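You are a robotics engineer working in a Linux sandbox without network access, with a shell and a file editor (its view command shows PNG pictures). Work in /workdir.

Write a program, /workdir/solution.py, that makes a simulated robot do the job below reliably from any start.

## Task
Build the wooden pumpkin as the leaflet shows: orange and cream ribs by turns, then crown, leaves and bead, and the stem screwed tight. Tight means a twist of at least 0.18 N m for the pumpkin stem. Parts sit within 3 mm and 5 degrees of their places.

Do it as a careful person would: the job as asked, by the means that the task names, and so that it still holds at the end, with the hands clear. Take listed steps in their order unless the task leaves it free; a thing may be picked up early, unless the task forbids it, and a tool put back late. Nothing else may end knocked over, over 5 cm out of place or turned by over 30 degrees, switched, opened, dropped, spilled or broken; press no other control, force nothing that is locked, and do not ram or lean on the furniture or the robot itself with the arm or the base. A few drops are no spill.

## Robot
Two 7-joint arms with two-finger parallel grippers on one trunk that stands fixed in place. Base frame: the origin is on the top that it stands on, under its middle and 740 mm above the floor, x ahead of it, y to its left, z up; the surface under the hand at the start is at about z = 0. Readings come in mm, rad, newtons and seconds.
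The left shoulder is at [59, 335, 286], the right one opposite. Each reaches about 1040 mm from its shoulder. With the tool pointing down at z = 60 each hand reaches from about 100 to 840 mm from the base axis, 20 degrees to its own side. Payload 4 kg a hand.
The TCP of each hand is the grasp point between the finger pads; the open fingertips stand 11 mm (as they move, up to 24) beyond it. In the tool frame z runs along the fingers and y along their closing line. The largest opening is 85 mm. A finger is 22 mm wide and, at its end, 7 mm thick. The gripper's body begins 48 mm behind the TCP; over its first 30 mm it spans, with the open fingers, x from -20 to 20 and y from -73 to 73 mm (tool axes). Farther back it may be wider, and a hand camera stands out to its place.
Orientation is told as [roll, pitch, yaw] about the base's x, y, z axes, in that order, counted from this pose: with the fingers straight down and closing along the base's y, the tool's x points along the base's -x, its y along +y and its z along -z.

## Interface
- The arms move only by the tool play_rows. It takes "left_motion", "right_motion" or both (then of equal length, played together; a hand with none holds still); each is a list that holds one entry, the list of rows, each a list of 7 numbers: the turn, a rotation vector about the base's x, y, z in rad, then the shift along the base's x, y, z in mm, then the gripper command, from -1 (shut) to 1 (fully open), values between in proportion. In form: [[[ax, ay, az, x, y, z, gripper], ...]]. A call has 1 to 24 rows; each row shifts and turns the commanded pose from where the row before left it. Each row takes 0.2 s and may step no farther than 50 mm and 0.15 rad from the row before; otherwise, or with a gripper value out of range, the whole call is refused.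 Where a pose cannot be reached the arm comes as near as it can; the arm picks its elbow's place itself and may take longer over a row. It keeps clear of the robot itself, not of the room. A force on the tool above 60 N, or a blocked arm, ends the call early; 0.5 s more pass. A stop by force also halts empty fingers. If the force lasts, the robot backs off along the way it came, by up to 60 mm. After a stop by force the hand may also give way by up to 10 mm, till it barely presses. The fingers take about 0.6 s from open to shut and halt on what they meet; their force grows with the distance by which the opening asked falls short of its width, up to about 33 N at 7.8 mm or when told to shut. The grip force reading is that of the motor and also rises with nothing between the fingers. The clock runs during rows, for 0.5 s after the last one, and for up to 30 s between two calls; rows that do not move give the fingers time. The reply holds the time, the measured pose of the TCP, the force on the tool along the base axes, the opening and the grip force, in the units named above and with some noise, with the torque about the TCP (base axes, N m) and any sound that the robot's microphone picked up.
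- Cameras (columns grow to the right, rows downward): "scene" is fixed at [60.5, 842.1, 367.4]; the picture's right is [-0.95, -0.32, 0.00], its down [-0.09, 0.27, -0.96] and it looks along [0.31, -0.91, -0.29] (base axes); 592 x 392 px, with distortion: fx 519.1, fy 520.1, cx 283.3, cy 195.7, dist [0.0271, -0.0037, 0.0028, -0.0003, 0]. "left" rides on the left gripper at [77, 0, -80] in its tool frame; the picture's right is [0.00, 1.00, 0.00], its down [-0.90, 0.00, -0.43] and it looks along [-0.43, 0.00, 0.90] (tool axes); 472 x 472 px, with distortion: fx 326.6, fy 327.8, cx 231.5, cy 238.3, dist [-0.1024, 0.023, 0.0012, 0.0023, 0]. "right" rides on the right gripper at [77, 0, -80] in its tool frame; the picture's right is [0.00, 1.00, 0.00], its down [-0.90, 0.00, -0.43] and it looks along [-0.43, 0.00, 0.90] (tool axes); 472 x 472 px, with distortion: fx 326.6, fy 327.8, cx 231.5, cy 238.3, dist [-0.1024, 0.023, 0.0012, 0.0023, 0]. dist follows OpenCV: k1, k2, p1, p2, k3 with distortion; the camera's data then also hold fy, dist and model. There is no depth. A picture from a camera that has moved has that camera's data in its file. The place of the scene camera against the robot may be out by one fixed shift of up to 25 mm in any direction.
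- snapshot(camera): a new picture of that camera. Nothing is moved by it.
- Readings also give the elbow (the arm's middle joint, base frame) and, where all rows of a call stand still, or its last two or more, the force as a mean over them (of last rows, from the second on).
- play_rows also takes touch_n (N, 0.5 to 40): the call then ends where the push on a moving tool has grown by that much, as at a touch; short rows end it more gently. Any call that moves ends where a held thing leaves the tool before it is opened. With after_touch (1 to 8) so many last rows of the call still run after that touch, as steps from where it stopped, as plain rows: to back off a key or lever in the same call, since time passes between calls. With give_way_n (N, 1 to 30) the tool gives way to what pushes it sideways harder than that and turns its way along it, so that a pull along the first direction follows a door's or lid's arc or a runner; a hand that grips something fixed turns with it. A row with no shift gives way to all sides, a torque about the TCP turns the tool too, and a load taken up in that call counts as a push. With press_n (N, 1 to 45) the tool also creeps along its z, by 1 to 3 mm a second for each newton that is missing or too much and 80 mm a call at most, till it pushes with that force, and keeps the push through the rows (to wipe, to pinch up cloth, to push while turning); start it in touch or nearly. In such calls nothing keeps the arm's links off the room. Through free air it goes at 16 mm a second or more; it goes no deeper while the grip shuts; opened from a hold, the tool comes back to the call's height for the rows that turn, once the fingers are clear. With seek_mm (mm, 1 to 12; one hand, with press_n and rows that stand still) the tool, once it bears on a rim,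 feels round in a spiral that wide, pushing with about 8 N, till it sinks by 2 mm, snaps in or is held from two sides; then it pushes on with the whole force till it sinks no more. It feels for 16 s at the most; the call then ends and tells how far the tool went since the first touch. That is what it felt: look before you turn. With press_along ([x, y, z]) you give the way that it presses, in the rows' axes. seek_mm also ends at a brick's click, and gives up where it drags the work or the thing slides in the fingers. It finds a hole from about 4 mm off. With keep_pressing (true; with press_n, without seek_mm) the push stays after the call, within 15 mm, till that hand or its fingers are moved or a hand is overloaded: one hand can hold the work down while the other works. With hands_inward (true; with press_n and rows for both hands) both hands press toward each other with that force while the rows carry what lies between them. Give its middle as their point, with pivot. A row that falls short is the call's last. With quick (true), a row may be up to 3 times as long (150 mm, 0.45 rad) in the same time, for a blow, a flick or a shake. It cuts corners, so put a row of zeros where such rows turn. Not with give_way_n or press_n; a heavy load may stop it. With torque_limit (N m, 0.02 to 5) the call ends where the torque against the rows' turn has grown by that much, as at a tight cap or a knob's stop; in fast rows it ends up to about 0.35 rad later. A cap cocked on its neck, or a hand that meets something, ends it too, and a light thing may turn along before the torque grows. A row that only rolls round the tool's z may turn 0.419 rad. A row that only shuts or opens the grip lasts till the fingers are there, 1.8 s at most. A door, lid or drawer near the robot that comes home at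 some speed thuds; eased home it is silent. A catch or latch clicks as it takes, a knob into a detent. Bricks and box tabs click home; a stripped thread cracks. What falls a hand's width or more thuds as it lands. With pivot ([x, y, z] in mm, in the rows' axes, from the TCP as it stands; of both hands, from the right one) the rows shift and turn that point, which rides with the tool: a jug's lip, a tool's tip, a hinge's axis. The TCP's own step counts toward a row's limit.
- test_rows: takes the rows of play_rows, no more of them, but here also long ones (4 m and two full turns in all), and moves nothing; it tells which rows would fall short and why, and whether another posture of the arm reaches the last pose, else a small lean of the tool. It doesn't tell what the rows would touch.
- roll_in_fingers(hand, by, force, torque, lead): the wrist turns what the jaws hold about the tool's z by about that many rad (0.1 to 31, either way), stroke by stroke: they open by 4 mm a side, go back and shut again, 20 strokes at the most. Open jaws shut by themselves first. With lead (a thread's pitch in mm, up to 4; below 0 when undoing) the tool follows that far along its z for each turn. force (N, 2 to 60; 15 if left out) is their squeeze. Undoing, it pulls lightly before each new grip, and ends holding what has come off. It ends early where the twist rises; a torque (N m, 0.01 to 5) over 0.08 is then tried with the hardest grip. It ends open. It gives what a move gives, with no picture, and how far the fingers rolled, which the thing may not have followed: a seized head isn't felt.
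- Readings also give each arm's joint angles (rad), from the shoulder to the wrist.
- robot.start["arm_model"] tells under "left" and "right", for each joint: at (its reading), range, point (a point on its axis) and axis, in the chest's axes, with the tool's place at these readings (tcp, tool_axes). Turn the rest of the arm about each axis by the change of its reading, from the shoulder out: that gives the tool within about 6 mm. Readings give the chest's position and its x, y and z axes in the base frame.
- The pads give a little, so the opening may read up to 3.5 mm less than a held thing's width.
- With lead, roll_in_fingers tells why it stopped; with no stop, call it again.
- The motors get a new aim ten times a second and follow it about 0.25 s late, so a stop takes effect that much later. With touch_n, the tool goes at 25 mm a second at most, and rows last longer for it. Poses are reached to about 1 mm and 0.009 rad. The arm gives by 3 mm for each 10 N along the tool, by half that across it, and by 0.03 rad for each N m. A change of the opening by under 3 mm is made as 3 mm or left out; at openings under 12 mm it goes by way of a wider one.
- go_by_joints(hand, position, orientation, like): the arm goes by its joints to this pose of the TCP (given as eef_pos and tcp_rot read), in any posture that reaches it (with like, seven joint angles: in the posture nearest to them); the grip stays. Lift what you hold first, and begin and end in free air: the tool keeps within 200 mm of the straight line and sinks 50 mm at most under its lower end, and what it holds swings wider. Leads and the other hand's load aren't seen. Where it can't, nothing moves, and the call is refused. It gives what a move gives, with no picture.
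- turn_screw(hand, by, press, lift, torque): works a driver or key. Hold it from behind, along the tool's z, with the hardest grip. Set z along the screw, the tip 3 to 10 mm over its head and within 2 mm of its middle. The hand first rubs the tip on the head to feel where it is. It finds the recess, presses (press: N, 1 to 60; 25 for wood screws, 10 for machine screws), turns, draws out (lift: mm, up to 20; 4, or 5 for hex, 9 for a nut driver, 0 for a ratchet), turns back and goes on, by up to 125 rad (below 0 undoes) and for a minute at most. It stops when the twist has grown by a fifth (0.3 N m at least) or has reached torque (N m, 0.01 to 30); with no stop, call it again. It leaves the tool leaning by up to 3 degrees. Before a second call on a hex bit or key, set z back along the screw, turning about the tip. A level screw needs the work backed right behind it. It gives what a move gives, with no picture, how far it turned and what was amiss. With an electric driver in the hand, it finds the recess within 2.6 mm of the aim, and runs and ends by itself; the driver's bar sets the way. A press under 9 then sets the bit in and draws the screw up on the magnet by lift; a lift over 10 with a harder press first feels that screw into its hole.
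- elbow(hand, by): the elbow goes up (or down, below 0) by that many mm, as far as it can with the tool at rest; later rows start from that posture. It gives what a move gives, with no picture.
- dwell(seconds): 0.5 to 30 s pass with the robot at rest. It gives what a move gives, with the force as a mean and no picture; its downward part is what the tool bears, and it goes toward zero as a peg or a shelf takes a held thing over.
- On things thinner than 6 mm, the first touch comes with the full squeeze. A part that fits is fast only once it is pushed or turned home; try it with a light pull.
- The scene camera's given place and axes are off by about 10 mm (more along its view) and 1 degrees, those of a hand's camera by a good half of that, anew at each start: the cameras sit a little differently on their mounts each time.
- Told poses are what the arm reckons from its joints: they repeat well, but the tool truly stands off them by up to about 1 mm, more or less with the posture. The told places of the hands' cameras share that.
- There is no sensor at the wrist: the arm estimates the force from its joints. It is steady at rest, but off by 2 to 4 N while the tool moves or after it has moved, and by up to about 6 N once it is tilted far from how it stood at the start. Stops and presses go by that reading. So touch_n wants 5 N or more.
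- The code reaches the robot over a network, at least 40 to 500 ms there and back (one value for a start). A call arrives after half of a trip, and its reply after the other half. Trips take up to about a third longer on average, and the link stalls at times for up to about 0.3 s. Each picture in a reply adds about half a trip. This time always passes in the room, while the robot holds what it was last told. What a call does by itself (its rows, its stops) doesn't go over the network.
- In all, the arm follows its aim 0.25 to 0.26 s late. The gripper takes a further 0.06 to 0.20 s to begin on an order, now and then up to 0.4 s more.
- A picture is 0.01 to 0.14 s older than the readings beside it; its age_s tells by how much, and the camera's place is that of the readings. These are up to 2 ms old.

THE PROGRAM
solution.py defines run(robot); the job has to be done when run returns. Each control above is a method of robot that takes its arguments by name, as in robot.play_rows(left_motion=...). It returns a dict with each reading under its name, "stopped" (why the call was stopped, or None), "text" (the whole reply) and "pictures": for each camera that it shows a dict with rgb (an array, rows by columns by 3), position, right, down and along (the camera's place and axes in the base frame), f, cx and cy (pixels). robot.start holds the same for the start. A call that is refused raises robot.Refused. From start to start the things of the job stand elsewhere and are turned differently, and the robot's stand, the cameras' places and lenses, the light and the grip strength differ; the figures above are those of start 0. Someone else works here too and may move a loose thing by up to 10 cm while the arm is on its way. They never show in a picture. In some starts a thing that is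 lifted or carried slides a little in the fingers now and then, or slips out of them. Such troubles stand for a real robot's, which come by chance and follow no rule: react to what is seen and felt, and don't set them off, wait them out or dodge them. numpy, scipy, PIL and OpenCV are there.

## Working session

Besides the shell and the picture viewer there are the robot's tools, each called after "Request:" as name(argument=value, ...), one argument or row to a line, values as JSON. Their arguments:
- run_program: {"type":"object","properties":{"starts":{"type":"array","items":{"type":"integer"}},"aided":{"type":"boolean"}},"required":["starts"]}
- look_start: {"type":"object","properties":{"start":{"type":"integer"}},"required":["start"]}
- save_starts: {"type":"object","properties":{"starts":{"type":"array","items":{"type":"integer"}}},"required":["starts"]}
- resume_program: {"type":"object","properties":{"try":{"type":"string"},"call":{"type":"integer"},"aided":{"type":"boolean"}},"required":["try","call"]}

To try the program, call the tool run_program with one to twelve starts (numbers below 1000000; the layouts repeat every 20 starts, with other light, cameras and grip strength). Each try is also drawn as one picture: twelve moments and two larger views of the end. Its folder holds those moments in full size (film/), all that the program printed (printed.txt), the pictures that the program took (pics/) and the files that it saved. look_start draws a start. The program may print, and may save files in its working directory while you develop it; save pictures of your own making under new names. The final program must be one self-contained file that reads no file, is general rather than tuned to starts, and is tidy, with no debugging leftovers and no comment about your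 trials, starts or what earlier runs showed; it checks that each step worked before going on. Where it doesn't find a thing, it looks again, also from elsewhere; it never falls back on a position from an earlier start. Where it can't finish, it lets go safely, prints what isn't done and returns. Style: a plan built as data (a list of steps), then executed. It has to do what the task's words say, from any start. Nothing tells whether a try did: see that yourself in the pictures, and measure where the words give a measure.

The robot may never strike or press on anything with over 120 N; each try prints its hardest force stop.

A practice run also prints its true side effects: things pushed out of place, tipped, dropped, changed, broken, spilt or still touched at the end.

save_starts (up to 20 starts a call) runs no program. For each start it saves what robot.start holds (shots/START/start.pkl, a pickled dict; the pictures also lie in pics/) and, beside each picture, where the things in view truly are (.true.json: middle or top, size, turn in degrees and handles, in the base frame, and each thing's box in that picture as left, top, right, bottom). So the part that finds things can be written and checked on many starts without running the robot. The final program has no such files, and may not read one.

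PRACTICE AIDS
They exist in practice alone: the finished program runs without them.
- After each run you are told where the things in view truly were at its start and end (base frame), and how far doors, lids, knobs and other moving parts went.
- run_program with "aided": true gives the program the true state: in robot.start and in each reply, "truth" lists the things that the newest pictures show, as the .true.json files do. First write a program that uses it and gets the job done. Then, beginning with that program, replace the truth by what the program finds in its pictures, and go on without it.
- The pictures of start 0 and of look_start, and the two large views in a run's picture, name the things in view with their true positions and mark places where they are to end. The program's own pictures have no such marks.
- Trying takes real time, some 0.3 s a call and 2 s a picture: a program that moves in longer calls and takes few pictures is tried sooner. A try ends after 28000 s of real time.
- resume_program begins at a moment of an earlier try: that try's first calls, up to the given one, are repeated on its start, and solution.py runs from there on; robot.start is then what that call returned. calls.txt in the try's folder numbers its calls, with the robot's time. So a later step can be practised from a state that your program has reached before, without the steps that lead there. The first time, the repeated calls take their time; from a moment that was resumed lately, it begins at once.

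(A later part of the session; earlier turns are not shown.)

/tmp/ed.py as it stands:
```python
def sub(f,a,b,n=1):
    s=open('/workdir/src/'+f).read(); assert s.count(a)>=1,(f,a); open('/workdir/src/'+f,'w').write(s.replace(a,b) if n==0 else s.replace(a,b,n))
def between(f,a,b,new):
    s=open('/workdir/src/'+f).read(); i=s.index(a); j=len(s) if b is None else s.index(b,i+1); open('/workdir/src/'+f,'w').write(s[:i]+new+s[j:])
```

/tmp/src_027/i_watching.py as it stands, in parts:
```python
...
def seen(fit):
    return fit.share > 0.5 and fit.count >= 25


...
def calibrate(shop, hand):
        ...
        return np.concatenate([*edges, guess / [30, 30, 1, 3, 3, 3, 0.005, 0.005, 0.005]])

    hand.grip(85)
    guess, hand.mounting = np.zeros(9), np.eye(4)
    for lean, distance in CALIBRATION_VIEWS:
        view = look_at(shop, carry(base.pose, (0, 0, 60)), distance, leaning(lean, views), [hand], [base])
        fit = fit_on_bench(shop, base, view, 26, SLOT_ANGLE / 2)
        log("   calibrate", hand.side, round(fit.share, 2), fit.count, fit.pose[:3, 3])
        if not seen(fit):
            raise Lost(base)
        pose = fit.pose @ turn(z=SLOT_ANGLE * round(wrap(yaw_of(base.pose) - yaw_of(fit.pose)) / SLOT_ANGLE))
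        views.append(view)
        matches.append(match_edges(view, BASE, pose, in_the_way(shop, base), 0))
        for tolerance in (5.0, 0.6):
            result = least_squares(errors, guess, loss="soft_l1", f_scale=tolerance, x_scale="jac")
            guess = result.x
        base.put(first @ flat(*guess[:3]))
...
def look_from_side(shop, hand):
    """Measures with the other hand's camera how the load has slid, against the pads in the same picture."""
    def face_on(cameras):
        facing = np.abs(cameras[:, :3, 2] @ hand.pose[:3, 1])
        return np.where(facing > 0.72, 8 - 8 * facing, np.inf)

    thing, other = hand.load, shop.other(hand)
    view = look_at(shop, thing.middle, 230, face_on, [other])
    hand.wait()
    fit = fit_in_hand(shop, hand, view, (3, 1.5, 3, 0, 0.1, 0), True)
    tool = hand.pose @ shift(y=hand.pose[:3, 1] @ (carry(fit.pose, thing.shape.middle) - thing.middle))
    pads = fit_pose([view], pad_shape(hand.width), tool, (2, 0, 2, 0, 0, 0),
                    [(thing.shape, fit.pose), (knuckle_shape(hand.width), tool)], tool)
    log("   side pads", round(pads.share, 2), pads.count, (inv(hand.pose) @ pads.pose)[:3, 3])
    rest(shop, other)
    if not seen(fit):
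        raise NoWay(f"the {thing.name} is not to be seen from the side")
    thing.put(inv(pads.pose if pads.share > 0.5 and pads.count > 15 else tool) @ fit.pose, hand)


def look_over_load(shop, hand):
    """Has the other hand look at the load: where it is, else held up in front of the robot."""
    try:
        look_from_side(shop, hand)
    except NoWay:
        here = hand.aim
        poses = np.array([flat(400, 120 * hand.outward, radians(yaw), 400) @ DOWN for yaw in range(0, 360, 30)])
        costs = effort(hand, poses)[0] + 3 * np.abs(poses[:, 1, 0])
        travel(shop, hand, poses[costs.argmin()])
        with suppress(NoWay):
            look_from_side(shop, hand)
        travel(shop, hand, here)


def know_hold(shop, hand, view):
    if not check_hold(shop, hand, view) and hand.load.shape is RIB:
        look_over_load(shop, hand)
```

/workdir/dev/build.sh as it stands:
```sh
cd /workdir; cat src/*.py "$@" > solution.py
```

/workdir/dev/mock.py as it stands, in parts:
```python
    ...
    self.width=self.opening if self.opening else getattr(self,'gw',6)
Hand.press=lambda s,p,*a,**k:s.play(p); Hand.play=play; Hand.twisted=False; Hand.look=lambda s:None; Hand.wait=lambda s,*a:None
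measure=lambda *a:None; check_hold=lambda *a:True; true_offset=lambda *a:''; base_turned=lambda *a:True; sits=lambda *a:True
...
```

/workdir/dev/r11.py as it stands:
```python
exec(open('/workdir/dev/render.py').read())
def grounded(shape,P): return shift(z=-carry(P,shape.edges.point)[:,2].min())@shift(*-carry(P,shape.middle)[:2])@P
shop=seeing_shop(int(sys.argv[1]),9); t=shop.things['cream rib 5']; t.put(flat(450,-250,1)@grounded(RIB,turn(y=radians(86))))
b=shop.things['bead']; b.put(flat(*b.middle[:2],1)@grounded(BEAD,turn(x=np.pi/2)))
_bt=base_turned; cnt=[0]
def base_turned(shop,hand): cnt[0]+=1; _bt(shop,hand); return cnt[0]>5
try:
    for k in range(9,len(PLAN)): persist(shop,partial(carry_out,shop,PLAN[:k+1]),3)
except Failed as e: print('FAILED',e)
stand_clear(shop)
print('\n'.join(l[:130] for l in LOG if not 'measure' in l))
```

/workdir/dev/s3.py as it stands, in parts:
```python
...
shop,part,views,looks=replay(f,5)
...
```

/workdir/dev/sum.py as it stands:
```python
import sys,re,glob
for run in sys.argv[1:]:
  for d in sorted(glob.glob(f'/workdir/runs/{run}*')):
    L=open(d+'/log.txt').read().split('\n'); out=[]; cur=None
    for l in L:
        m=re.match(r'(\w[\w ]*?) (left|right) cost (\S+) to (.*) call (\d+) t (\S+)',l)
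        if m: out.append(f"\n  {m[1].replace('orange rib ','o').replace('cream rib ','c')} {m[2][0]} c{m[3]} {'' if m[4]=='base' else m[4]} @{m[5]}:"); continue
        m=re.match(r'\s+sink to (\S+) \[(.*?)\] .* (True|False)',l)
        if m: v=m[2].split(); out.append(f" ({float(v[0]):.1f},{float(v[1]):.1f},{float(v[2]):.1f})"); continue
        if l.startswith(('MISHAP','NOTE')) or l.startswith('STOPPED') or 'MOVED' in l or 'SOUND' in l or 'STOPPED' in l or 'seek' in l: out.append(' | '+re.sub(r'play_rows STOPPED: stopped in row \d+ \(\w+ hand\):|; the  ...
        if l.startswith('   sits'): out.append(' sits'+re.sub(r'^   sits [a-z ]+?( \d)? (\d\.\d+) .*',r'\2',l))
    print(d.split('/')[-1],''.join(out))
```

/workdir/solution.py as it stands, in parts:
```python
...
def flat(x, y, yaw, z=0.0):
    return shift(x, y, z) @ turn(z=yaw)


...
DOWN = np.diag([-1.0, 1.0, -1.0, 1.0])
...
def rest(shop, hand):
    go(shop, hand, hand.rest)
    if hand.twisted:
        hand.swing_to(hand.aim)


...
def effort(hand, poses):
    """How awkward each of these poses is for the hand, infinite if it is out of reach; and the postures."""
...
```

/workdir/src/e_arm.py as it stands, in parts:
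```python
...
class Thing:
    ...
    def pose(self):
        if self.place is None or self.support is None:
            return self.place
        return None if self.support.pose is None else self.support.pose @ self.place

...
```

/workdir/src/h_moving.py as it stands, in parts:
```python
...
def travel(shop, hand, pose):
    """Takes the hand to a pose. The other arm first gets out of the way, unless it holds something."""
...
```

```bash
cd /workdir; export OMP_NUM_THREADS=1; grep -B14 -A6 "rib 5 is not where it was') call 276" runs/027_start233/log.txt | cut -c1-200; echo; grep -B16 -A4 "cream rib 3 is not" runs/027_start237/log.txt | cut -c1-200; python dev/sum.py 027 | grep -E "start|\) \(|seek" | cut -c1-200
```

```text
      score 0.64 [494.48 456.17   2.69] 1
   search part orange rib 5 at [494.48 456.17   2.69] True call 243
      score 0.76 [496.15 456.82   2.26] 2
   guess orange rib 5 0.77 [494.31 456.94   3.  ] 158
   anyhow orange rib 5 [(0.86, 290), (0.87, 292), (0.86, 282), (0.86, 291), (0.86, 291), (0.86, 263)] True TRUE [ 0.31  1.09 -1.21] tilt 90 (mine 90.0) yaw 157.0 (mine 157.3)
orange rib 5 left cost 4.61 to [ 630. -168.    3.] call 246 t 504.8 cpu 84
   measure orange rib 5 0.93 150 [-0.07 -0.   -0.24] [-0.    0.   -0.92]
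   gripped True 21.9 21 [ 0.2 -1.4  1.1]
   hold orange rib 5 0.98 102 [-0.58 -1.29  0.15] [ 1.79 11.86  8.94] width 21.9 TRUE [0.94 0.5  0.74] tilt 90 (mine 90.7) yaw 89.0 (mine 89.4)
   measure orange rib 5 0.83 131 [-1.62  0.    1.4 ] [ 0.    0.   -3.53]
checkpoint 264 orange rib 5 t 540.8
orange rib 5 right cost 4.0 to hand call 264 t 540.8 cpu 88
   measure orange rib 5 0.86 137 [ 0.44  0.   -0.62] [-0.   -0.    3.61]
   gripped True 0.0 21 [ 1.2 -0.6 -0.3]
MISHAP Lost('the orange rib 5 is not where it was') call 276
checkpoint 276 mishap t 571.4
   search part orange rib 5 at [ 539.13 -111.28    0.  ] False call 278
      score 0.46 [530.45 -65.99  30.  ] 0
   search part orange rib 5 at [530.45 -65.99  30.  ] True call 281
      score 0.7 [539.61 -61.23   2.11] 1
   search part orange rib 5 at [539.61 -61.23   2.11] True call 285

   gripped True 6.1 6 [-0.6  1.9  0.8]
   measure base 0.88 755 [-0.03 -0.01 -0.05] [-2.04  0.25  0.81]
   hold cream rib 3 0.95 36 [-2.44  0.09  0.5 ] [ 0.43 -0.   -0.1 ] width 6.1 TRUE [-1.13 -0.27  3.23] tilt 3 (mine 0.4) yaw -52.0 (mine -52.3)
   hold cream rib 3 0.8 32 [-0.    0.11  0.  ] [ 0.77  0.   -0.21] width 6.1 TRUE [-3.57 -0.27  3.73] tilt 3 (mine 0.4) yaw -52.0 (mine -52.3)
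   measure base 0.79 360 [ 0.16 -0.65  0.66] [ 1.98 -0.19  1.14]
   hold cream rib 3 0.95 36 [-2.74  0.15  0.89] [ 0.43 -0.   -0.09] width 6.1 TRUE [-0.66 -0.14  2.64] tilt 3 (mine 0.4) yaw -52.0 (mine -52.3)
   hold cream rib 3 0.9 36 [ 0.    0.13 -0.  ] [ 0.55 -0.   -0.08] width 6.1 TRUE [-3.4  -0.12  3.52] tilt 3 (mine 0.5) yaw -52.0 (mine -52.3)
      sink to -5 [ 0.23 -0.19 10.91  0.01  0.28 10.85] [-1.2  1.   0.7] True
   hold cream rib 3 0.94 111 [-1.    2.51  2.93] [  0.  -61.7  -0. ] width 6.1 TRUE [-0.42 -1.92  0.74] tilt 4 (mine 3.8) yaw -52.0 (mine -52.3)
   side pads 1.0 34 [ 0.31  2.51 -0.88]
   measure base 0.76 322 [-0.11  0.14  0.13] [2.15 1.45 0.76]
   hold cream rib 3 1.0 38 [ 1.33  0.1  -2.23] [ 0.24 -0.   -0.05] width 6.1 TRUE [-1.55  0.03  1.89] tilt 0 (mine 0.4) yaw -52.0 (mine -52.4)
   hold cream rib 3 0.89 34 [-0.    0.12  0.  ] [ 0.21 -0.   -0.07] width 6.1 TRUE [-0.22  0.01 -0.35] tilt 0 (mine 0.4) yaw -52.0 (mine -52.4)
      sink to -5 [-0.06  0.03 -0.74 -0.2   0.05 -0.77] [ 0.  -0.2  2. ] True
   measure base 0.88 769 [ 0.07  0.25 -0.35] [-2.26 -1.2  -0.85]
   sits cream rib 3 0.99 78 [1.24 0.34 3.65] [ 4.43 31.62 -1.08] TRUE [ 0.04 -0.44 -0.84] tilt 0 (mine 0.2) yaw -52.0 (mine -52.4)
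MISHAP Lost('the cream rib 3 is not where it was') call 389
checkpoint 389 mishap t 796.8
   measure base 0.84 1103 [ 0.35  0.14 -0.23] [-2.04 -2.69  0.3 ]
   sits cream rib 3 0.92 122 [0.82 0.57 1.45] [-2.39  1.86  9.76] TRUE [-0.14 -0.65 -0.79] tilt 0 (mine 0.2) yaw -52.0 (mine -52.4)
cream rib 4 left cost 0.85 to base call 394 t 803.2 cpu 90
027_start220 
  o5 l c1.8  @198: (0.2,0.0,4.7) (1.0,0.2,-1.8) sits1.0
  c1 r c0.91  @225: (-0.6,-0.2,3.6) (-0.5,0.1,-0.3) sits0.99
  c3 r c0.36  @276: (-0.2,-0.1,4.5) (-0.3,-0.1,0.1) sits0.99
  c4 r c0.57  @300: (-0.2,-0.1,4.4) (-0.7,-0.5,-0.4) sits0.94
  c5 r c1.4  @325: (-0.9,-0.7,8.7) (-0.0,-0.6,3.5) (-0.2,-0.5,-0.9) sits0.99
  crown l c1.32  @366: (-0.2,0.1,39.9) (-0.1,-0.0,7.7) sits0.93
  large leaf l c2.21  @393: (-0.2,-0.3,27.9) (-0.2,0.2,1.0) sits0.98
  small leaf r c2.01  @419: (-0.3,-0.5,19.8) (-0.1,-0.4,0.1) sits0.95
  bead r c3.93  @445: (-0.2,0.4,11.7) (-0.1,0.6,0.2) sits0.88
027_start224 
  o4 l c0.79  @186: (1.0,0.3,11.9) (0.1,-0.0,-0.7) sits0.99
  c2 r c0.78  @277: (-0.0,0.2,4.7) (-0.2,-0.1,-0.3) sits0.99
  c4 r c2.02  @329: (-1.1,-0.3,4.3) (-1.1,0.2,-0.2) sits0.93 | NOTE shift base right [42. 0. 0.] call 357 | MOVED pumpkin base (362, ([ 183., 16., 92., -127.])) 370 [ 187. 7. 92. -120.] | MISHAP Lost(
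  c5 r c3.01  @380: (-0.3,-0.2,4.9) (-0.8,-0.2,3.9) (-1.2,0.0,1.4) sits0.95
  crown l c1.75  @433: (0.1,0.1,40.6) (-0.2,0.1,8.1) sits0.93
  large leaf l c1.05  @459: (0.0,0.3,27.8) (0.2,-0.6,0.4) sits0.98
  small leaf l c5.66  @483: (0.3,0.5,27.5) | seek -1.1020333394422437 [-4.5 -4.1 3.2] sits0.96
  bead r c2.92  @509: (0.4,0.6,20.4) | [532]  it sank and bears again, or is held from two sides | seek 10.204591339723663 [0.2 1.1 0.2] (-1.9,0.0,-1.5) sits0.98
027_start225 
  c2 l c0.32  @252: (0.1,0.1,4.4) (-0.0,0.5,-0.5) sits0.97
  c5 l c2.06  @329: (-0.1,0.3,3.8) (-0.4,0.2,-0.9) sits0.94
  crown l c0.77  @357: (0.3,0.5,39.8) (-0.1,0.6,7.7) sits0.92
  large leaf l c1.62  @383: (-0.0,0.1,28.1) (0.5,-0.1,0.5) sits0.94 | NOTE drag small leaf right press 8.2 [-35. 60.62 0. ] call 408 | MOVED small leaf (414, ([102., 38., 4., 98.])) 426 [ 58. 138. 4. 
  small leaf r c3.59  @433: (-0.1,-0.2,19.9) (0.0,-0.2,0.4) sits1.0
  bead l c1.31  @459: (0.2,-0.4,20.8) | [483]  it sank and bears again, or is held from two sides | seek -0.5761744207495099 [0.4 0. 1.4] sits0.98
027_start226 
  o1 r c0.89  @103: (0.7,0.0,5.1) (0.6,0.2,5.1) (0.4,0.1,5.0) (-0.3,0.1,-2.0) sits0.99
  o5 r c0.31  @218: (-0.1,0.4,4.2) (-0.1,0.2,0.2) sits0.99
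  c2 r c2.39  @268: (1.0,-0.4,9.0) (-0.4,0.4,2.4) (-0.5,0.2,1.4) sits1.0
  c3 r c2.17  @308: (-1.7,0.0,2.4) (-1.6,0.4,-2.3) sits0.98
  c4 r c2.17  @346: (-0.0,-0.0,7.1) (0.7,0.9,7.1) (0.7,1.0,6.7) (-0.7,1.8,2.4) (-1.0,1.3,-0.2) sits0.99
  crown r c0.79  @424: (0.0,-0.5,40.1) (0.3,-0.5,8.4) sits0.99
  large leaf r c0.26  @470: (0.7,-0.4,28.7) (0.6,-1.0,0.2) sits1.0
  small leaf r c6.71  @492: (-0.4,-0.8,20.3) (-0.9,-0.8,-0.2) sits0.88
  bead l c5.59  @521: (-0.4,0.3,12.2) (-0.5,0.5,-1.2) sits0.93
027_start229 
  o3 l c1.88  @158: (0.5,0.1,4.8) (0.1,-0.0,0.9) sits1.0 | NOTE shift base left [40.57 10.87 0. ] call 184 | MOVED pumpkin base (188, ([217., 350., 92., -42.])) 196 [256. 360. 92. -42.]
  crown l c1.72  @364: (0.4,0.1,40.2) (0.4,-0.1,8.1) sits0.95
  large leaf l c1.1  @389: (0.2,0.1,28.4) (0.5,0.4,0.2) sits0.98
  small leaf r c4.31  @433: (-0.1,-0.2,20.2) (0.1,-0.4,-0.6) sits1.0
  bead l c1.68  @459: (0.7,0.7,12.4) (0.5,0.7,-0.9) sits0.93
027_start230 
  c1 l c0.26  @242: (0.2,-0.1,4.3) (0.1,0.1,-0.5) sits0.99
  c2 l c0.28  @266: (0.8,0.9,10.7) (0.6,0.2,0.1) sits0.99
  crown l c1.24  @391: (-0.1,0.1,39.9) (0.2,0.4,8.3) sits0.98
  large leaf l c3.39  @417: (-0.4,-0.2,28.1) (-0.2,-0.4,-0.3) sits0.95 | NOTE drag small leaf right press 9.13 [-90.93 52.5 0. ] call 440 | MOVED small leaf (445, ([ 78., 62., 4., -15.])) 457 [-10. 11
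  small leaf l c10.34  @464: (0.2,0.2,19.7) (0.4,0.2,-0.2) sits0.9
  bead l c0.68  @494: (0.1,0.8,12.0) (0.1,0.7,-0.6) sits1.0
027_start231 
  c3 r c0.49  @280: (-0.0,-0.6,9.0) (-0.2,-0.1,-0.1) sits0.99
  c4 r c0.81  @317: (-0.6,0.3,4.2) (-0.5,0.2,-0.2) sits0.99
  c5 r c5.94  @344: (-1.8,-0.5,3.9) (-2.0,-0.1,-0.9) sits0.99
  crown l c2.76  @371: (0.4,-0.4,39.8) (0.2,-0.7,7.9) sits0.99
  large leaf l c2.02  @395: (0.5,-0.4,27.9) (-0.3,-0.6,0.6) sits0.94
  small leaf r c5.84  @418: (-0.1,-0.3,20.1) (-0.1,0.0,0.4) sits0.98
  bead r c1.29  @442: (0.6,-0.3,21.0) | [463]  it sank and bears again, or is held from two sides | seek -0.5838695644472409 [-0.5 0.2 1.3] sits1.0
027_start232 
  o3 r c0.7  @160: (0.0,-0.2,9.6) (0.8,0.5,-1.0) sits0.99
  c1 r c0.92  @251: (-0.3,-0.2,5.3) (-0.6,-0.4,5.1) (-1.2,-0.3,4.5) (-0.3,0.7,4.0) (-0.6,-0.2,-1.1) sits0.99
  c3 r c0.91  @323: (-0.9,-0.3,4.5) (-1.2,-0.3,3.4) (-1.3,0.0,-0.3) sits1.0
  crown l c1.64  @403: (-0.2,0.8,40.6) (-0.1,0.5,7.9) sits0.97
  large leaf r c4.97  @427: (-0.3,-0.1,27.1) (-0.4,-0.2,-0.0) sits0.99
  small leaf r c1.08  @455: (-0.2,0.0,28.6) | seek 0.23831755797354504 [-4.9 0.1 1.5] sits1.0
  bead r c1.61  @483: (-0.5,-0.1,12.7) (-0.5,-0.1,-0.2) sits0.96
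027_start233 
  o2 l c0.6  @133: (-0.4,-0.4,3.5) (-0.2,-0.3,-1.0) sits1.0
  c5 l c1.55  @426: (0.4,-0.2,5.2) (0.0,-0.3,0.5) sits0.99
  crown l c0.71  @454: (0.5,0.0,40.9) (0.1,0.1,8.1) sits0.9
  large leaf l c2.0  @481: (-0.2,0.1,27.6) (-0.1,0.1,0.1) sits0.94
  small leaf l c0.57  @506: (-0.2,0.2,20.0) (0.1,0.3,0.6) sits0.99
  bead l c0.5  @531: (-0.5,-0.0,12.3) (-0.6,0.2,-0.7) sits0.98
027_start237 
  o2 l c0.4  @128: (0.4,0.7,10.9) (-0.1,0.0,-0.4) sits0.99
  o4 l c1.47  @222: (0.0,-0.1,8.0) (0.6,-0.0,-0.4) sits1.0
  c3 l c0.35  @352: (0.2,-0.2,10.9) (-0.1,0.0,-0.7) sits0.99 | MISHAP Lost('the cream rib 3 is not where it was') call 389 sits0.92
  c5 r c2.53  @420: (0.0,-0.2,5.2) (-0.7,0.3,0.6) sits1.0
  crown l c0.55  @470: (0.3,-0.2,40.2) (0.3,0.2,8.3) sits0.91
  large leaf l c2.97  @496: (0.2,0.2,27.4) (0.2,0.2,-0.0) sits0.97
  small leaf r c7.46  @521: (-0.1,0.2,27.2) | seek -0.9083561532698639 [3.9 7.7 3.6] sits1.0 | NOTE drag bead right press 6.21 [ 52.5 -90.93 0. ] call 549 | MOVED wooden bead (553, ([ 85., 69., 7., -9
  bead l c9.32  @572: (-0.5,-0.9,21.4) | [595]  it sank and bears again, or is held from two sides | seek -0.14419114723901316 [-0.5 3.2 1.6] sits0.96
027_start238 
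  o1 l c1.27  @105: (-0.4,0.5,4.8) (-0.7,0.2,0.2) sits0.95
  o2 l c0.4  @131: (-0.1,-0.4,4.5) (-0.1,-0.2,0.2) sits0.92
  c1 l c0.25  @230: (0.4,0.3,10.7) (0.6,-0.2,7.1) (0.4,-0.2,6.9) (-0.1,-0.8,6.2) (0.4,0.2,7.5) (0.1,-0.6,6.7) (-0.2,-1.0,4.6) (-0.3,-1.5,1.6) sits0.99
  crown l c0.52  @389: (-0.1,-0.2,40.3) (0.2,-0.3,7.9) sits0.95
  large leaf l c8.26  @413: (-0.1,0.0,27.0) (-0.4,-0.5,0.0) sits0.97
  small leaf l c4.73  @437: (0.2,-0.5,19.7) (0.1,-0.4,0.1) sits0.96 | NOTE drag bead left press 6.04 [ 18.12 -67.61 0. ] call 461 | MOVED wooden bead (465, ([105., 35., 7., -35.])) 477 [120. -23. 7. -
  bead l c0.69  @483: (0.4,0.6,20.4) | [502]  it sank and bears again, or is held from two sides | seek -1.100592972519621 [1.7 0.5 2.6] sits1.0
027_start239 
  o2 r c0.79  @130: (-0.3,-0.3,8.2) (0.5,0.3,-0.7) sits0.98
```

```bash
cd /workdir; cat > dev/x2.py <<'EOF'

def build(shop):
    h = shop.hands[0]; R = shop.robot
    def show(tag, r=None):
        print(tag, R.n, R.last['time'], h.pose[:3, 3], np.array(h.joints), h.elbow, shop.hands[1].pose[:3, 3])
    show('start')
    try: travel(shop, shop.hands[1], shop.hands[1].aim)
    except Failed as e: print(e)
    show('rest')
stand_clear = lambda shop: None
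EOF
sh dev/build.sh dev/spy.py dev/_state.py dev/x2.py
```

```text
(no output)
```

Request:
resume_program(
  try="027_start239",
  call=300,
  aided=true,
)

```text
start 239: the program ran to its end; ended at 584 s after 3 calls; force stops 0; side effects: pk cream3 is still touched; picture: runs/029_start239/film.png
truly, at the start (base frame, mm): pumpkin base middle [473.0, -16.0, 92.0], turned 165.0 degrees; orange rib middle [167.0, -134.0, 69.0], turned 0.0 degrees; orange rib middle [167.0, -92.0, 69.0], turned 0.0 degrees; orange rib middle [167.0, -50.0, 69.0], turned 0.0 degrees; orange rib middle [167.0, -8.0, 69.0], turned 0.0 degrees; orange rib middle [167.0, 34.0, 69.0], turned 0.0 degrees; cream rib middle [633.0, -134.0, 69.0], turned 180.0 degrees; cream rib middle [633.0, -92.0, 69.0], turned -180.0 degrees; cream rib middle [633.0, -50.0, 69.0], turned -180.0 degrees; cream rib middle [633.0, -8.0, 69.0], turned -180.0 degrees; cream rib middle [633.0, 34.0, 69.0], turned -180.0 degrees; crown disc middle [-84.0, -207.0, 6.0], turned 64.0 degrees; large leaf middle [37.0, -114.0, 4.0], turned 91.0 degrees; small leaf middle [873.0, -139.0, 4.0], turned -162.0 degrees; wooden bead middle [789.0, -81.0, 7.0], turned 126.0 degrees; pumpkin stem middle [783.0, 41.0, 12.0], turned -65.0 degrees
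truly, at the end (base frame, mm): pumpkin base middle [473.0, -16.0, 92.0], turned 165.0 degrees; orange rib middle [441.0, -63.0, 79.0], turned -123.0 degrees; orange rib middle [418.0, -1.0, 79.0], turned 165.0 degrees; orange rib middle [508.0, -60.0, 79.0], turned -51.0 degrees; orange rib middle [470.0, 41.0, 79.0], turned 93.0 degrees; orange rib middle [526.0, 5.0, 79.0], turned 21.0 degrees; cream rib middle [633.0, -134.0, 69.0], turned 180.0 degrees; cream rib middle [633.0, -92.0, 69.0], turned -180.0 degrees; cream rib middle [633.0, -50.0, 69.0], turned -180.0 degrees; cream rib middle [476.0, -95.0, 123.0], turned -88.0 degrees; cream rib middle [437.0, 29.0, 79.0], turned 129.0 degrees; crown disc middle [-84.0, -207.0, 6.0], turned 64.0 degrees; large leaf middle [37.0, -114.0, 4.0], turned 91.0 degrees; small leaf middle [873.0, -139.0, 4.0], turned -162.0 degrees; wooden bead middle [789.0, -81.0, 7.0], turned 126.0 degrees; pumpkin stem middle [783.0, 41.0, 12.0], turned -65.0 degrees
start 301 573.0 [363.2 -45.5 287.7] [ 2.    0.65  1.29  1.61 -0.12  1.07  2.24] [-39.   89.  615.7] [ 476.  -106.7  182.3]
rest 303 583.8 [368.1 186.7 509.6] [ 0.45  0.11  0.03  1.09 -0.01  1.94  1.58] [104.1 314.  703.9] [ 476.  -106.7  182.3]
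```

```bash
cd /workdir; export OMP_NUM_THREADS=1; cat > /tmp/e2.py <<'EOF'
exec(open('/workdir/dev/ed.py').read())
between('i_watching.py','def look_over_load(','def know_hold(','''def look_over_load(shop, hand):
    """Has the other hand look at the load: where it is, else held up in front of the robot."""
    here = hand.aim
    try:
        look_from_side(shop, hand)
    except NoWay:
        poses = np.array([flat(400, 120 * hand.outward, radians(yaw), 400) @ DOWN for yaw in range(0, 360, 30)])
        costs = effort(hand, poses)[0] + 3 * np.abs(poses[:, 1, 0])
        travel(shop, hand, poses[costs.argmin()])
        with suppress(NoWay):
            look_from_side(shop, hand)
    travel(shop, hand, here)


''')
sub('i_watching.py','''    rest(shop, other)
    if not seen(fit):''','''    if not seen(fit):''')
EOF
python /tmp/e2.py; sed -i 's/^Hand.press=lambda/Hand.raise_elbow=lambda s:None; Hand.press=lambda/' dev/mock.py; timeout 300 python dev/mock.py 9 | cut -c1-300;  timeout 250 python dev/r11.py 4 | grep -E "MISHAP|FAILED|cost|NOTE"; sh dev/build.sh dev/spy.py dev/drop.py dev/some.py; python -m py_compile solution.py; rm -rf /tmp/src_030; cp -r src /tmp/src_030
```

```text
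9 ok 20 s sim 553 | o1L1.68 o2L1.56 o3L1.86 o4L8.14>hand o4R5.67 <NOTE shift base left [36.37 21.    0.  ] call 0> o5L3.51 c1L0.56 c2L0.62 c3L1.36 c4R4.77 c5L8.21 crownL1.72 largeL1.72 smallR1.92>[ 450. -150.    0.] smallL4.92 beadL1.22 stemL1.47>[ 319.44 -161.22   14.57] stemL4.89>[ 300. -150.    0
FAILED the base is not where it was
NOTE shift base left [42.  0.  0.] call 0
cream rib 5 right cost 1.96 to hand call 0 t 17.0 cpu 3
cream rib 5 left cost 1.2 to base call 0 t 59.99999999999999 cpu 5
crown left cost 3.34 to base call 0 t 78.00000000000001 cpu 6
large leaf left cost 1.02 to base call 0 t 103.30000000000003 cpu 8
small leaf right cost 9.18 to base call 0 t 123.40000000000003 cpu 11
MISHAP Lost('the base is not where it was') call 0
small leaf right cost 7.51 to base call 0 t 161.10000000000008 cpu 24
MISHAP Lost('the base is not where it was') call 0
small leaf right cost 7.51 to base call 0 t 185.10000000000005 cpu 36
MISHAP Lost('the base is not where it was') call 0
NOTE put aside small leaf call 0
```

```bash
cd /workdir; export OMP_NUM_THREADS=1; sed 's/ if not .measure. in l//' dev/r11.py > /tmp/r11b.py; timeout 250 python /tmp/r11b.py 4 | grep -E "MISHAP|FAILED|cost|measure base" | cut -c1-100; echo; grep -h "measure base" runs/027*/log.txt | awk '{print $3}' | sort -n | awk '{a[NR]=$1} END{print NR, a[1],a[2],a[3],a[5],a[10],a[int(NR/2)]}'; for n in "orange rack" "cream rack" crown "large leaf" "small leaf" bead stem; do grep -h "measure $n" runs/027*/log.txt | sed "s/.*measure $n //" | awk '{print $1}' | sort -n | awk -v n="$n" '{a[NR]=$1} END{print n, NR, a[1],a[2],a[3],a[5],a[int(NR/2)]}'; done
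```

```text
FAILED the base is not where it was
   measure base 0.88 1113 [-0.29  0.09  0.8 ] [ 0.16 -0.9   0.21]
   measure base 0.87 1112 [-0.29  0.08  0.8 ] [ 0.21 -0.96  0.24]
cream rib 5 right cost 1.96 to hand call 0 t 17.0 cpu 3
cream rib 5 left cost 1.2 to base call 0 t 59.99999999999999 cpu 5
   measure base 0.91 804 [ 0.6  -0.51  1.09] [-0.23  2.46 -0.4 ]
   measure base 0.89 859 [ 0.18 -0.24  0.38] [0.46 0.48 0.39]
crown left cost 3.34 to base call 0 t 78.00000000000001 cpu 6
   measure base 0.88 965 [-0.22  0.14  0.42] [ 0.   -1.28  0.16]
   measure base 0.87 987 [-0.32  0.03  0.57] [ 0.26  0.48 -0.07]
large leaf left cost 1.02 to base call 0 t 102.90000000000002 cpu 8
   measure base 0.89 637 [-0.22  0.4   0.65] [-0.83 -2.79  0.11]
   measure base 0.85 949 [-0.21  0.36  1.04] [-0.58 -1.1   0.38]
small leaf right cost 9.18 to base call 0 t 122.40000000000003 cpu 11
   measure base 0.34 205 [-0.11 -3.22 -2.29] [28.14 30.97 -2.16]
MISHAP Lost('the base is not where it was') call 0
small leaf right cost 7.51 to base call 0 t 159.50000000000009 cpu 24
   measure base 0.24 149 [ 0.32  2.2  -4.22] [ 3.95  4.79 -1.07]
MISHAP Lost('the base is not where it was') call 0
small leaf right cost 7.51 to base call 0 t 183.50000000000006 cpu 35
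   measure base 0.13 83 [ -0.75  -0.73 -11.  ] [ 9.47  3.97 18.14]
MISHAP Lost('the base is not where it was') call 0

552 0.16 0.59 0.61 0.66 0.71 0.85
orange rack 60 0.69 0.72 0.73 0.81 0.9
cream rack 57 0.82 0.83 0.84 0.85 0.89
crown 13 0.97 0.98 0.98 0.99 1.0
large leaf 13 0.93 0.94 0.95 0.97 0.97
small leaf 15 0.87 0.94 0.94 0.94 0.96
bead 13 0.92 0.93 0.93 0.96 0.97
stem 48 0.85 0.85 0.86 0.88 0.98
```

```bash
cd /workdir; cat dev/render.py
```

```text
# mock with a flat-shaded renderer: TRUE[name] = true pose overrides
__name__='x'; _s=open('/workdir/dev/mock.py').read()
_s=_s.replace("measure=lambda *a:None; check_hold=lambda *a:True; ","").replace("find_again=search=lambda *a:None; look_from_side=lambda *a:None","").replace(" sits=lambda *a:True","").replace("base_turned=lambda *a:True;","")
exec(_s)
TRUE={}; BENCH=np.array([110,120,105.]); TINT=np.array([np.log(114/124),np.log(109/124),np.log(124)])
def rgb_of(c):
    a,b,g=np.array(COLOURS[c][0])+TINT; return np.exp([a+g,g,b+g])-4
def render(shop,hand):
    cam=hand.pose@hand.camera; f,c=327.,235.5; u,v=np.meshgrid(np.arange(472),np.arange(472))
    rays=np.stack([(u-c)/f,(v-c)/f,0*u+1],-1); W=rays@cam[:3,:3].T; depth=np.where(W[...,2]<0,-cam[2,3]/np.minimum(W[...,2],-1e-6),1e5)
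    on=depth_within(shop.room.bench,cam[:3,3]+W*depth[...,None])>0; im=np.where(on[...,None],BENCH,(150,140,130.))
    items=[(t.shape,TRUE.get(t.name,t.pose),rgb_of('beech' if t.shape is RACK else t.colours[0])) for t in shop.things.values() if t.pose is not None]
    items+=[(s,p,np.array([60,60,62.])) for s,p in shop.room.fixed]+[(finger_shape(round(h.width)),h.pose,np.array([30,30,30.])) for h in shop.hands]
    for shape,pose,col in items:
        for s in shape.solids:
            T=inv(cam)@pose@s.frame; R=carry(T,s.rings())
            if R[...,2].min()<5: continue
            px=R[...,:2]/R[...,2:]*f+c
            if (px.reshape(-1,2).min(0)>472).any() or (px.reshape(-1,2).max(0)<0).any(): continue
            F=[(R[0][::-1],1),(R[-1],1)]+[(q,1) for q in np.stack([R[:-1],np.roll(R[:-1],-1,1),np.roll(R[1:],-1,1),R[1:]],2).reshape(-1,4,3)]
            F+=[(carry(T,np.c_[h,np.full(len(h),s.heights[-1]+.2)]),.3) for h in s.holes]
            for q,k in F:
                n=unit(np.cross(q,np.roll(q,-1,0)).sum(0)); d=n@q[0]
                if d>0: continue
                p=q[:,:2]/q[:,2:]*f+c; x0,y0=np.clip(np.floor(p.min(0)).astype(int),0,472); x1,y1=np.clip(np.ceil(p.max(0)).astype(int)+1,0,472)
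                if x1<=x0 or y1<=y0: continue
                m=np.zeros((y1-y0,x1-x0),np.uint8); cv2.fillPoly(m,[np.int32(np.round((p-(x0,y0))*16))],1,shift=4)
                z=np.clip(d/np.minimum(rays[y0:y1,x0:x1]@n,-1e-6),q[:,2].min(),q[:,2].max()); m=(m>0)&(z<depth[y0:y1,x0:x1])
                depth[y0:y1,x0:x1][m]=z[m]; im[y0:y1,x0:x1][m]=col*k*(0.8+0.3*(cam[:3,:3]@n)@(.3,.2,.93))
    im=np.clip(cv2.GaussianBlur(im,(0,0),.6)+np.random.normal(size=im.shape)*1.5,0,255).astype(np.uint8)
    return dict(rgb=im,right=cam[:3,0],down=cam[:3,1],along=cam[:3,2],position=cam[:3,3],f=f,cx=c,cy=c)
SHOP=[None]; VIEWS=[]
def look(self): VIEWS.append(View(render(SHOP[0],self),self)); return VIEWS[-1]
Hand.look=look
def seeing_shop(s,n=0):
    shop=SHOP[0]=mock_shop(s); TRUE.clear(); VIEWS.clear(); LOG.clear()
    for h in shop.hands: h.tint=TINT; h.calibrated=True
    for k,st in enumerate(PLAN[:min(n,10)]): t=shop.things[st.part]; t.put(turn(z=((2*k+(k>4))%10)*SLOT_ANGLE),shop.base); t.seat=Spot(t.place,shop.base)
    return shop
```

```bash
cd /workdir; export OMP_NUM_THREADS=1; cat /tmp/r11b.py > /tmp/r11c.py; sed -i 's/^try:$/_m=measure; BAD=[]\ndef measure(shop,thing,view):\n    try: _m(shop,thing,view)\n    except Lost:\n        im=view.rgb.copy(); pt,_,_=visible_edges(view,shop.room.whole(thing),thing.pose,in_the_way(shop,thing))\n        for p in view.pixels(carry(thing.pose,pt)): cv2.circle(im,tuple(np.int32(p)),0,(255,0,255))\n        BAD.append(im); cv2.imwrite("\/tmp\/bad.png",np.hstack(BAD)[...,::-1]); print(view.pose); raise\ntry:/' /tmp/r11c.py; timeout 250 python /tmp/r11c.py 4 | grep -E "MISHAP|FAILED|^ ?\[" | cut -c1-100
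```

```text
[[ -0.67  -0.31  -0.68 313.26]
 [ -0.74   0.28   0.61 -63.92]
 [ -0.     0.91  -0.42 249.94]
 [  0.     0.     0.     1.  ]]
[[ -0.67  -0.31  -0.68 312.68]
 [ -0.74   0.28   0.61 -64.66]
 [  0.     0.91  -0.42 250.16]
 [  0.     0.     0.     1.  ]]
[[ -0.67  -0.31  -0.67 311.97]
 [ -0.74   0.28   0.61 -65.39]
 [  0.     0.91  -0.42 250.44]
 [  0.     0.     0.     1.  ]]
FAILED the base is not where it was
MISHAP Lost('the base is not where it was') call 0
MISHAP Lost('the base is not where it was') call 0
MISHAP Lost('the base is not where it was') call 0
```

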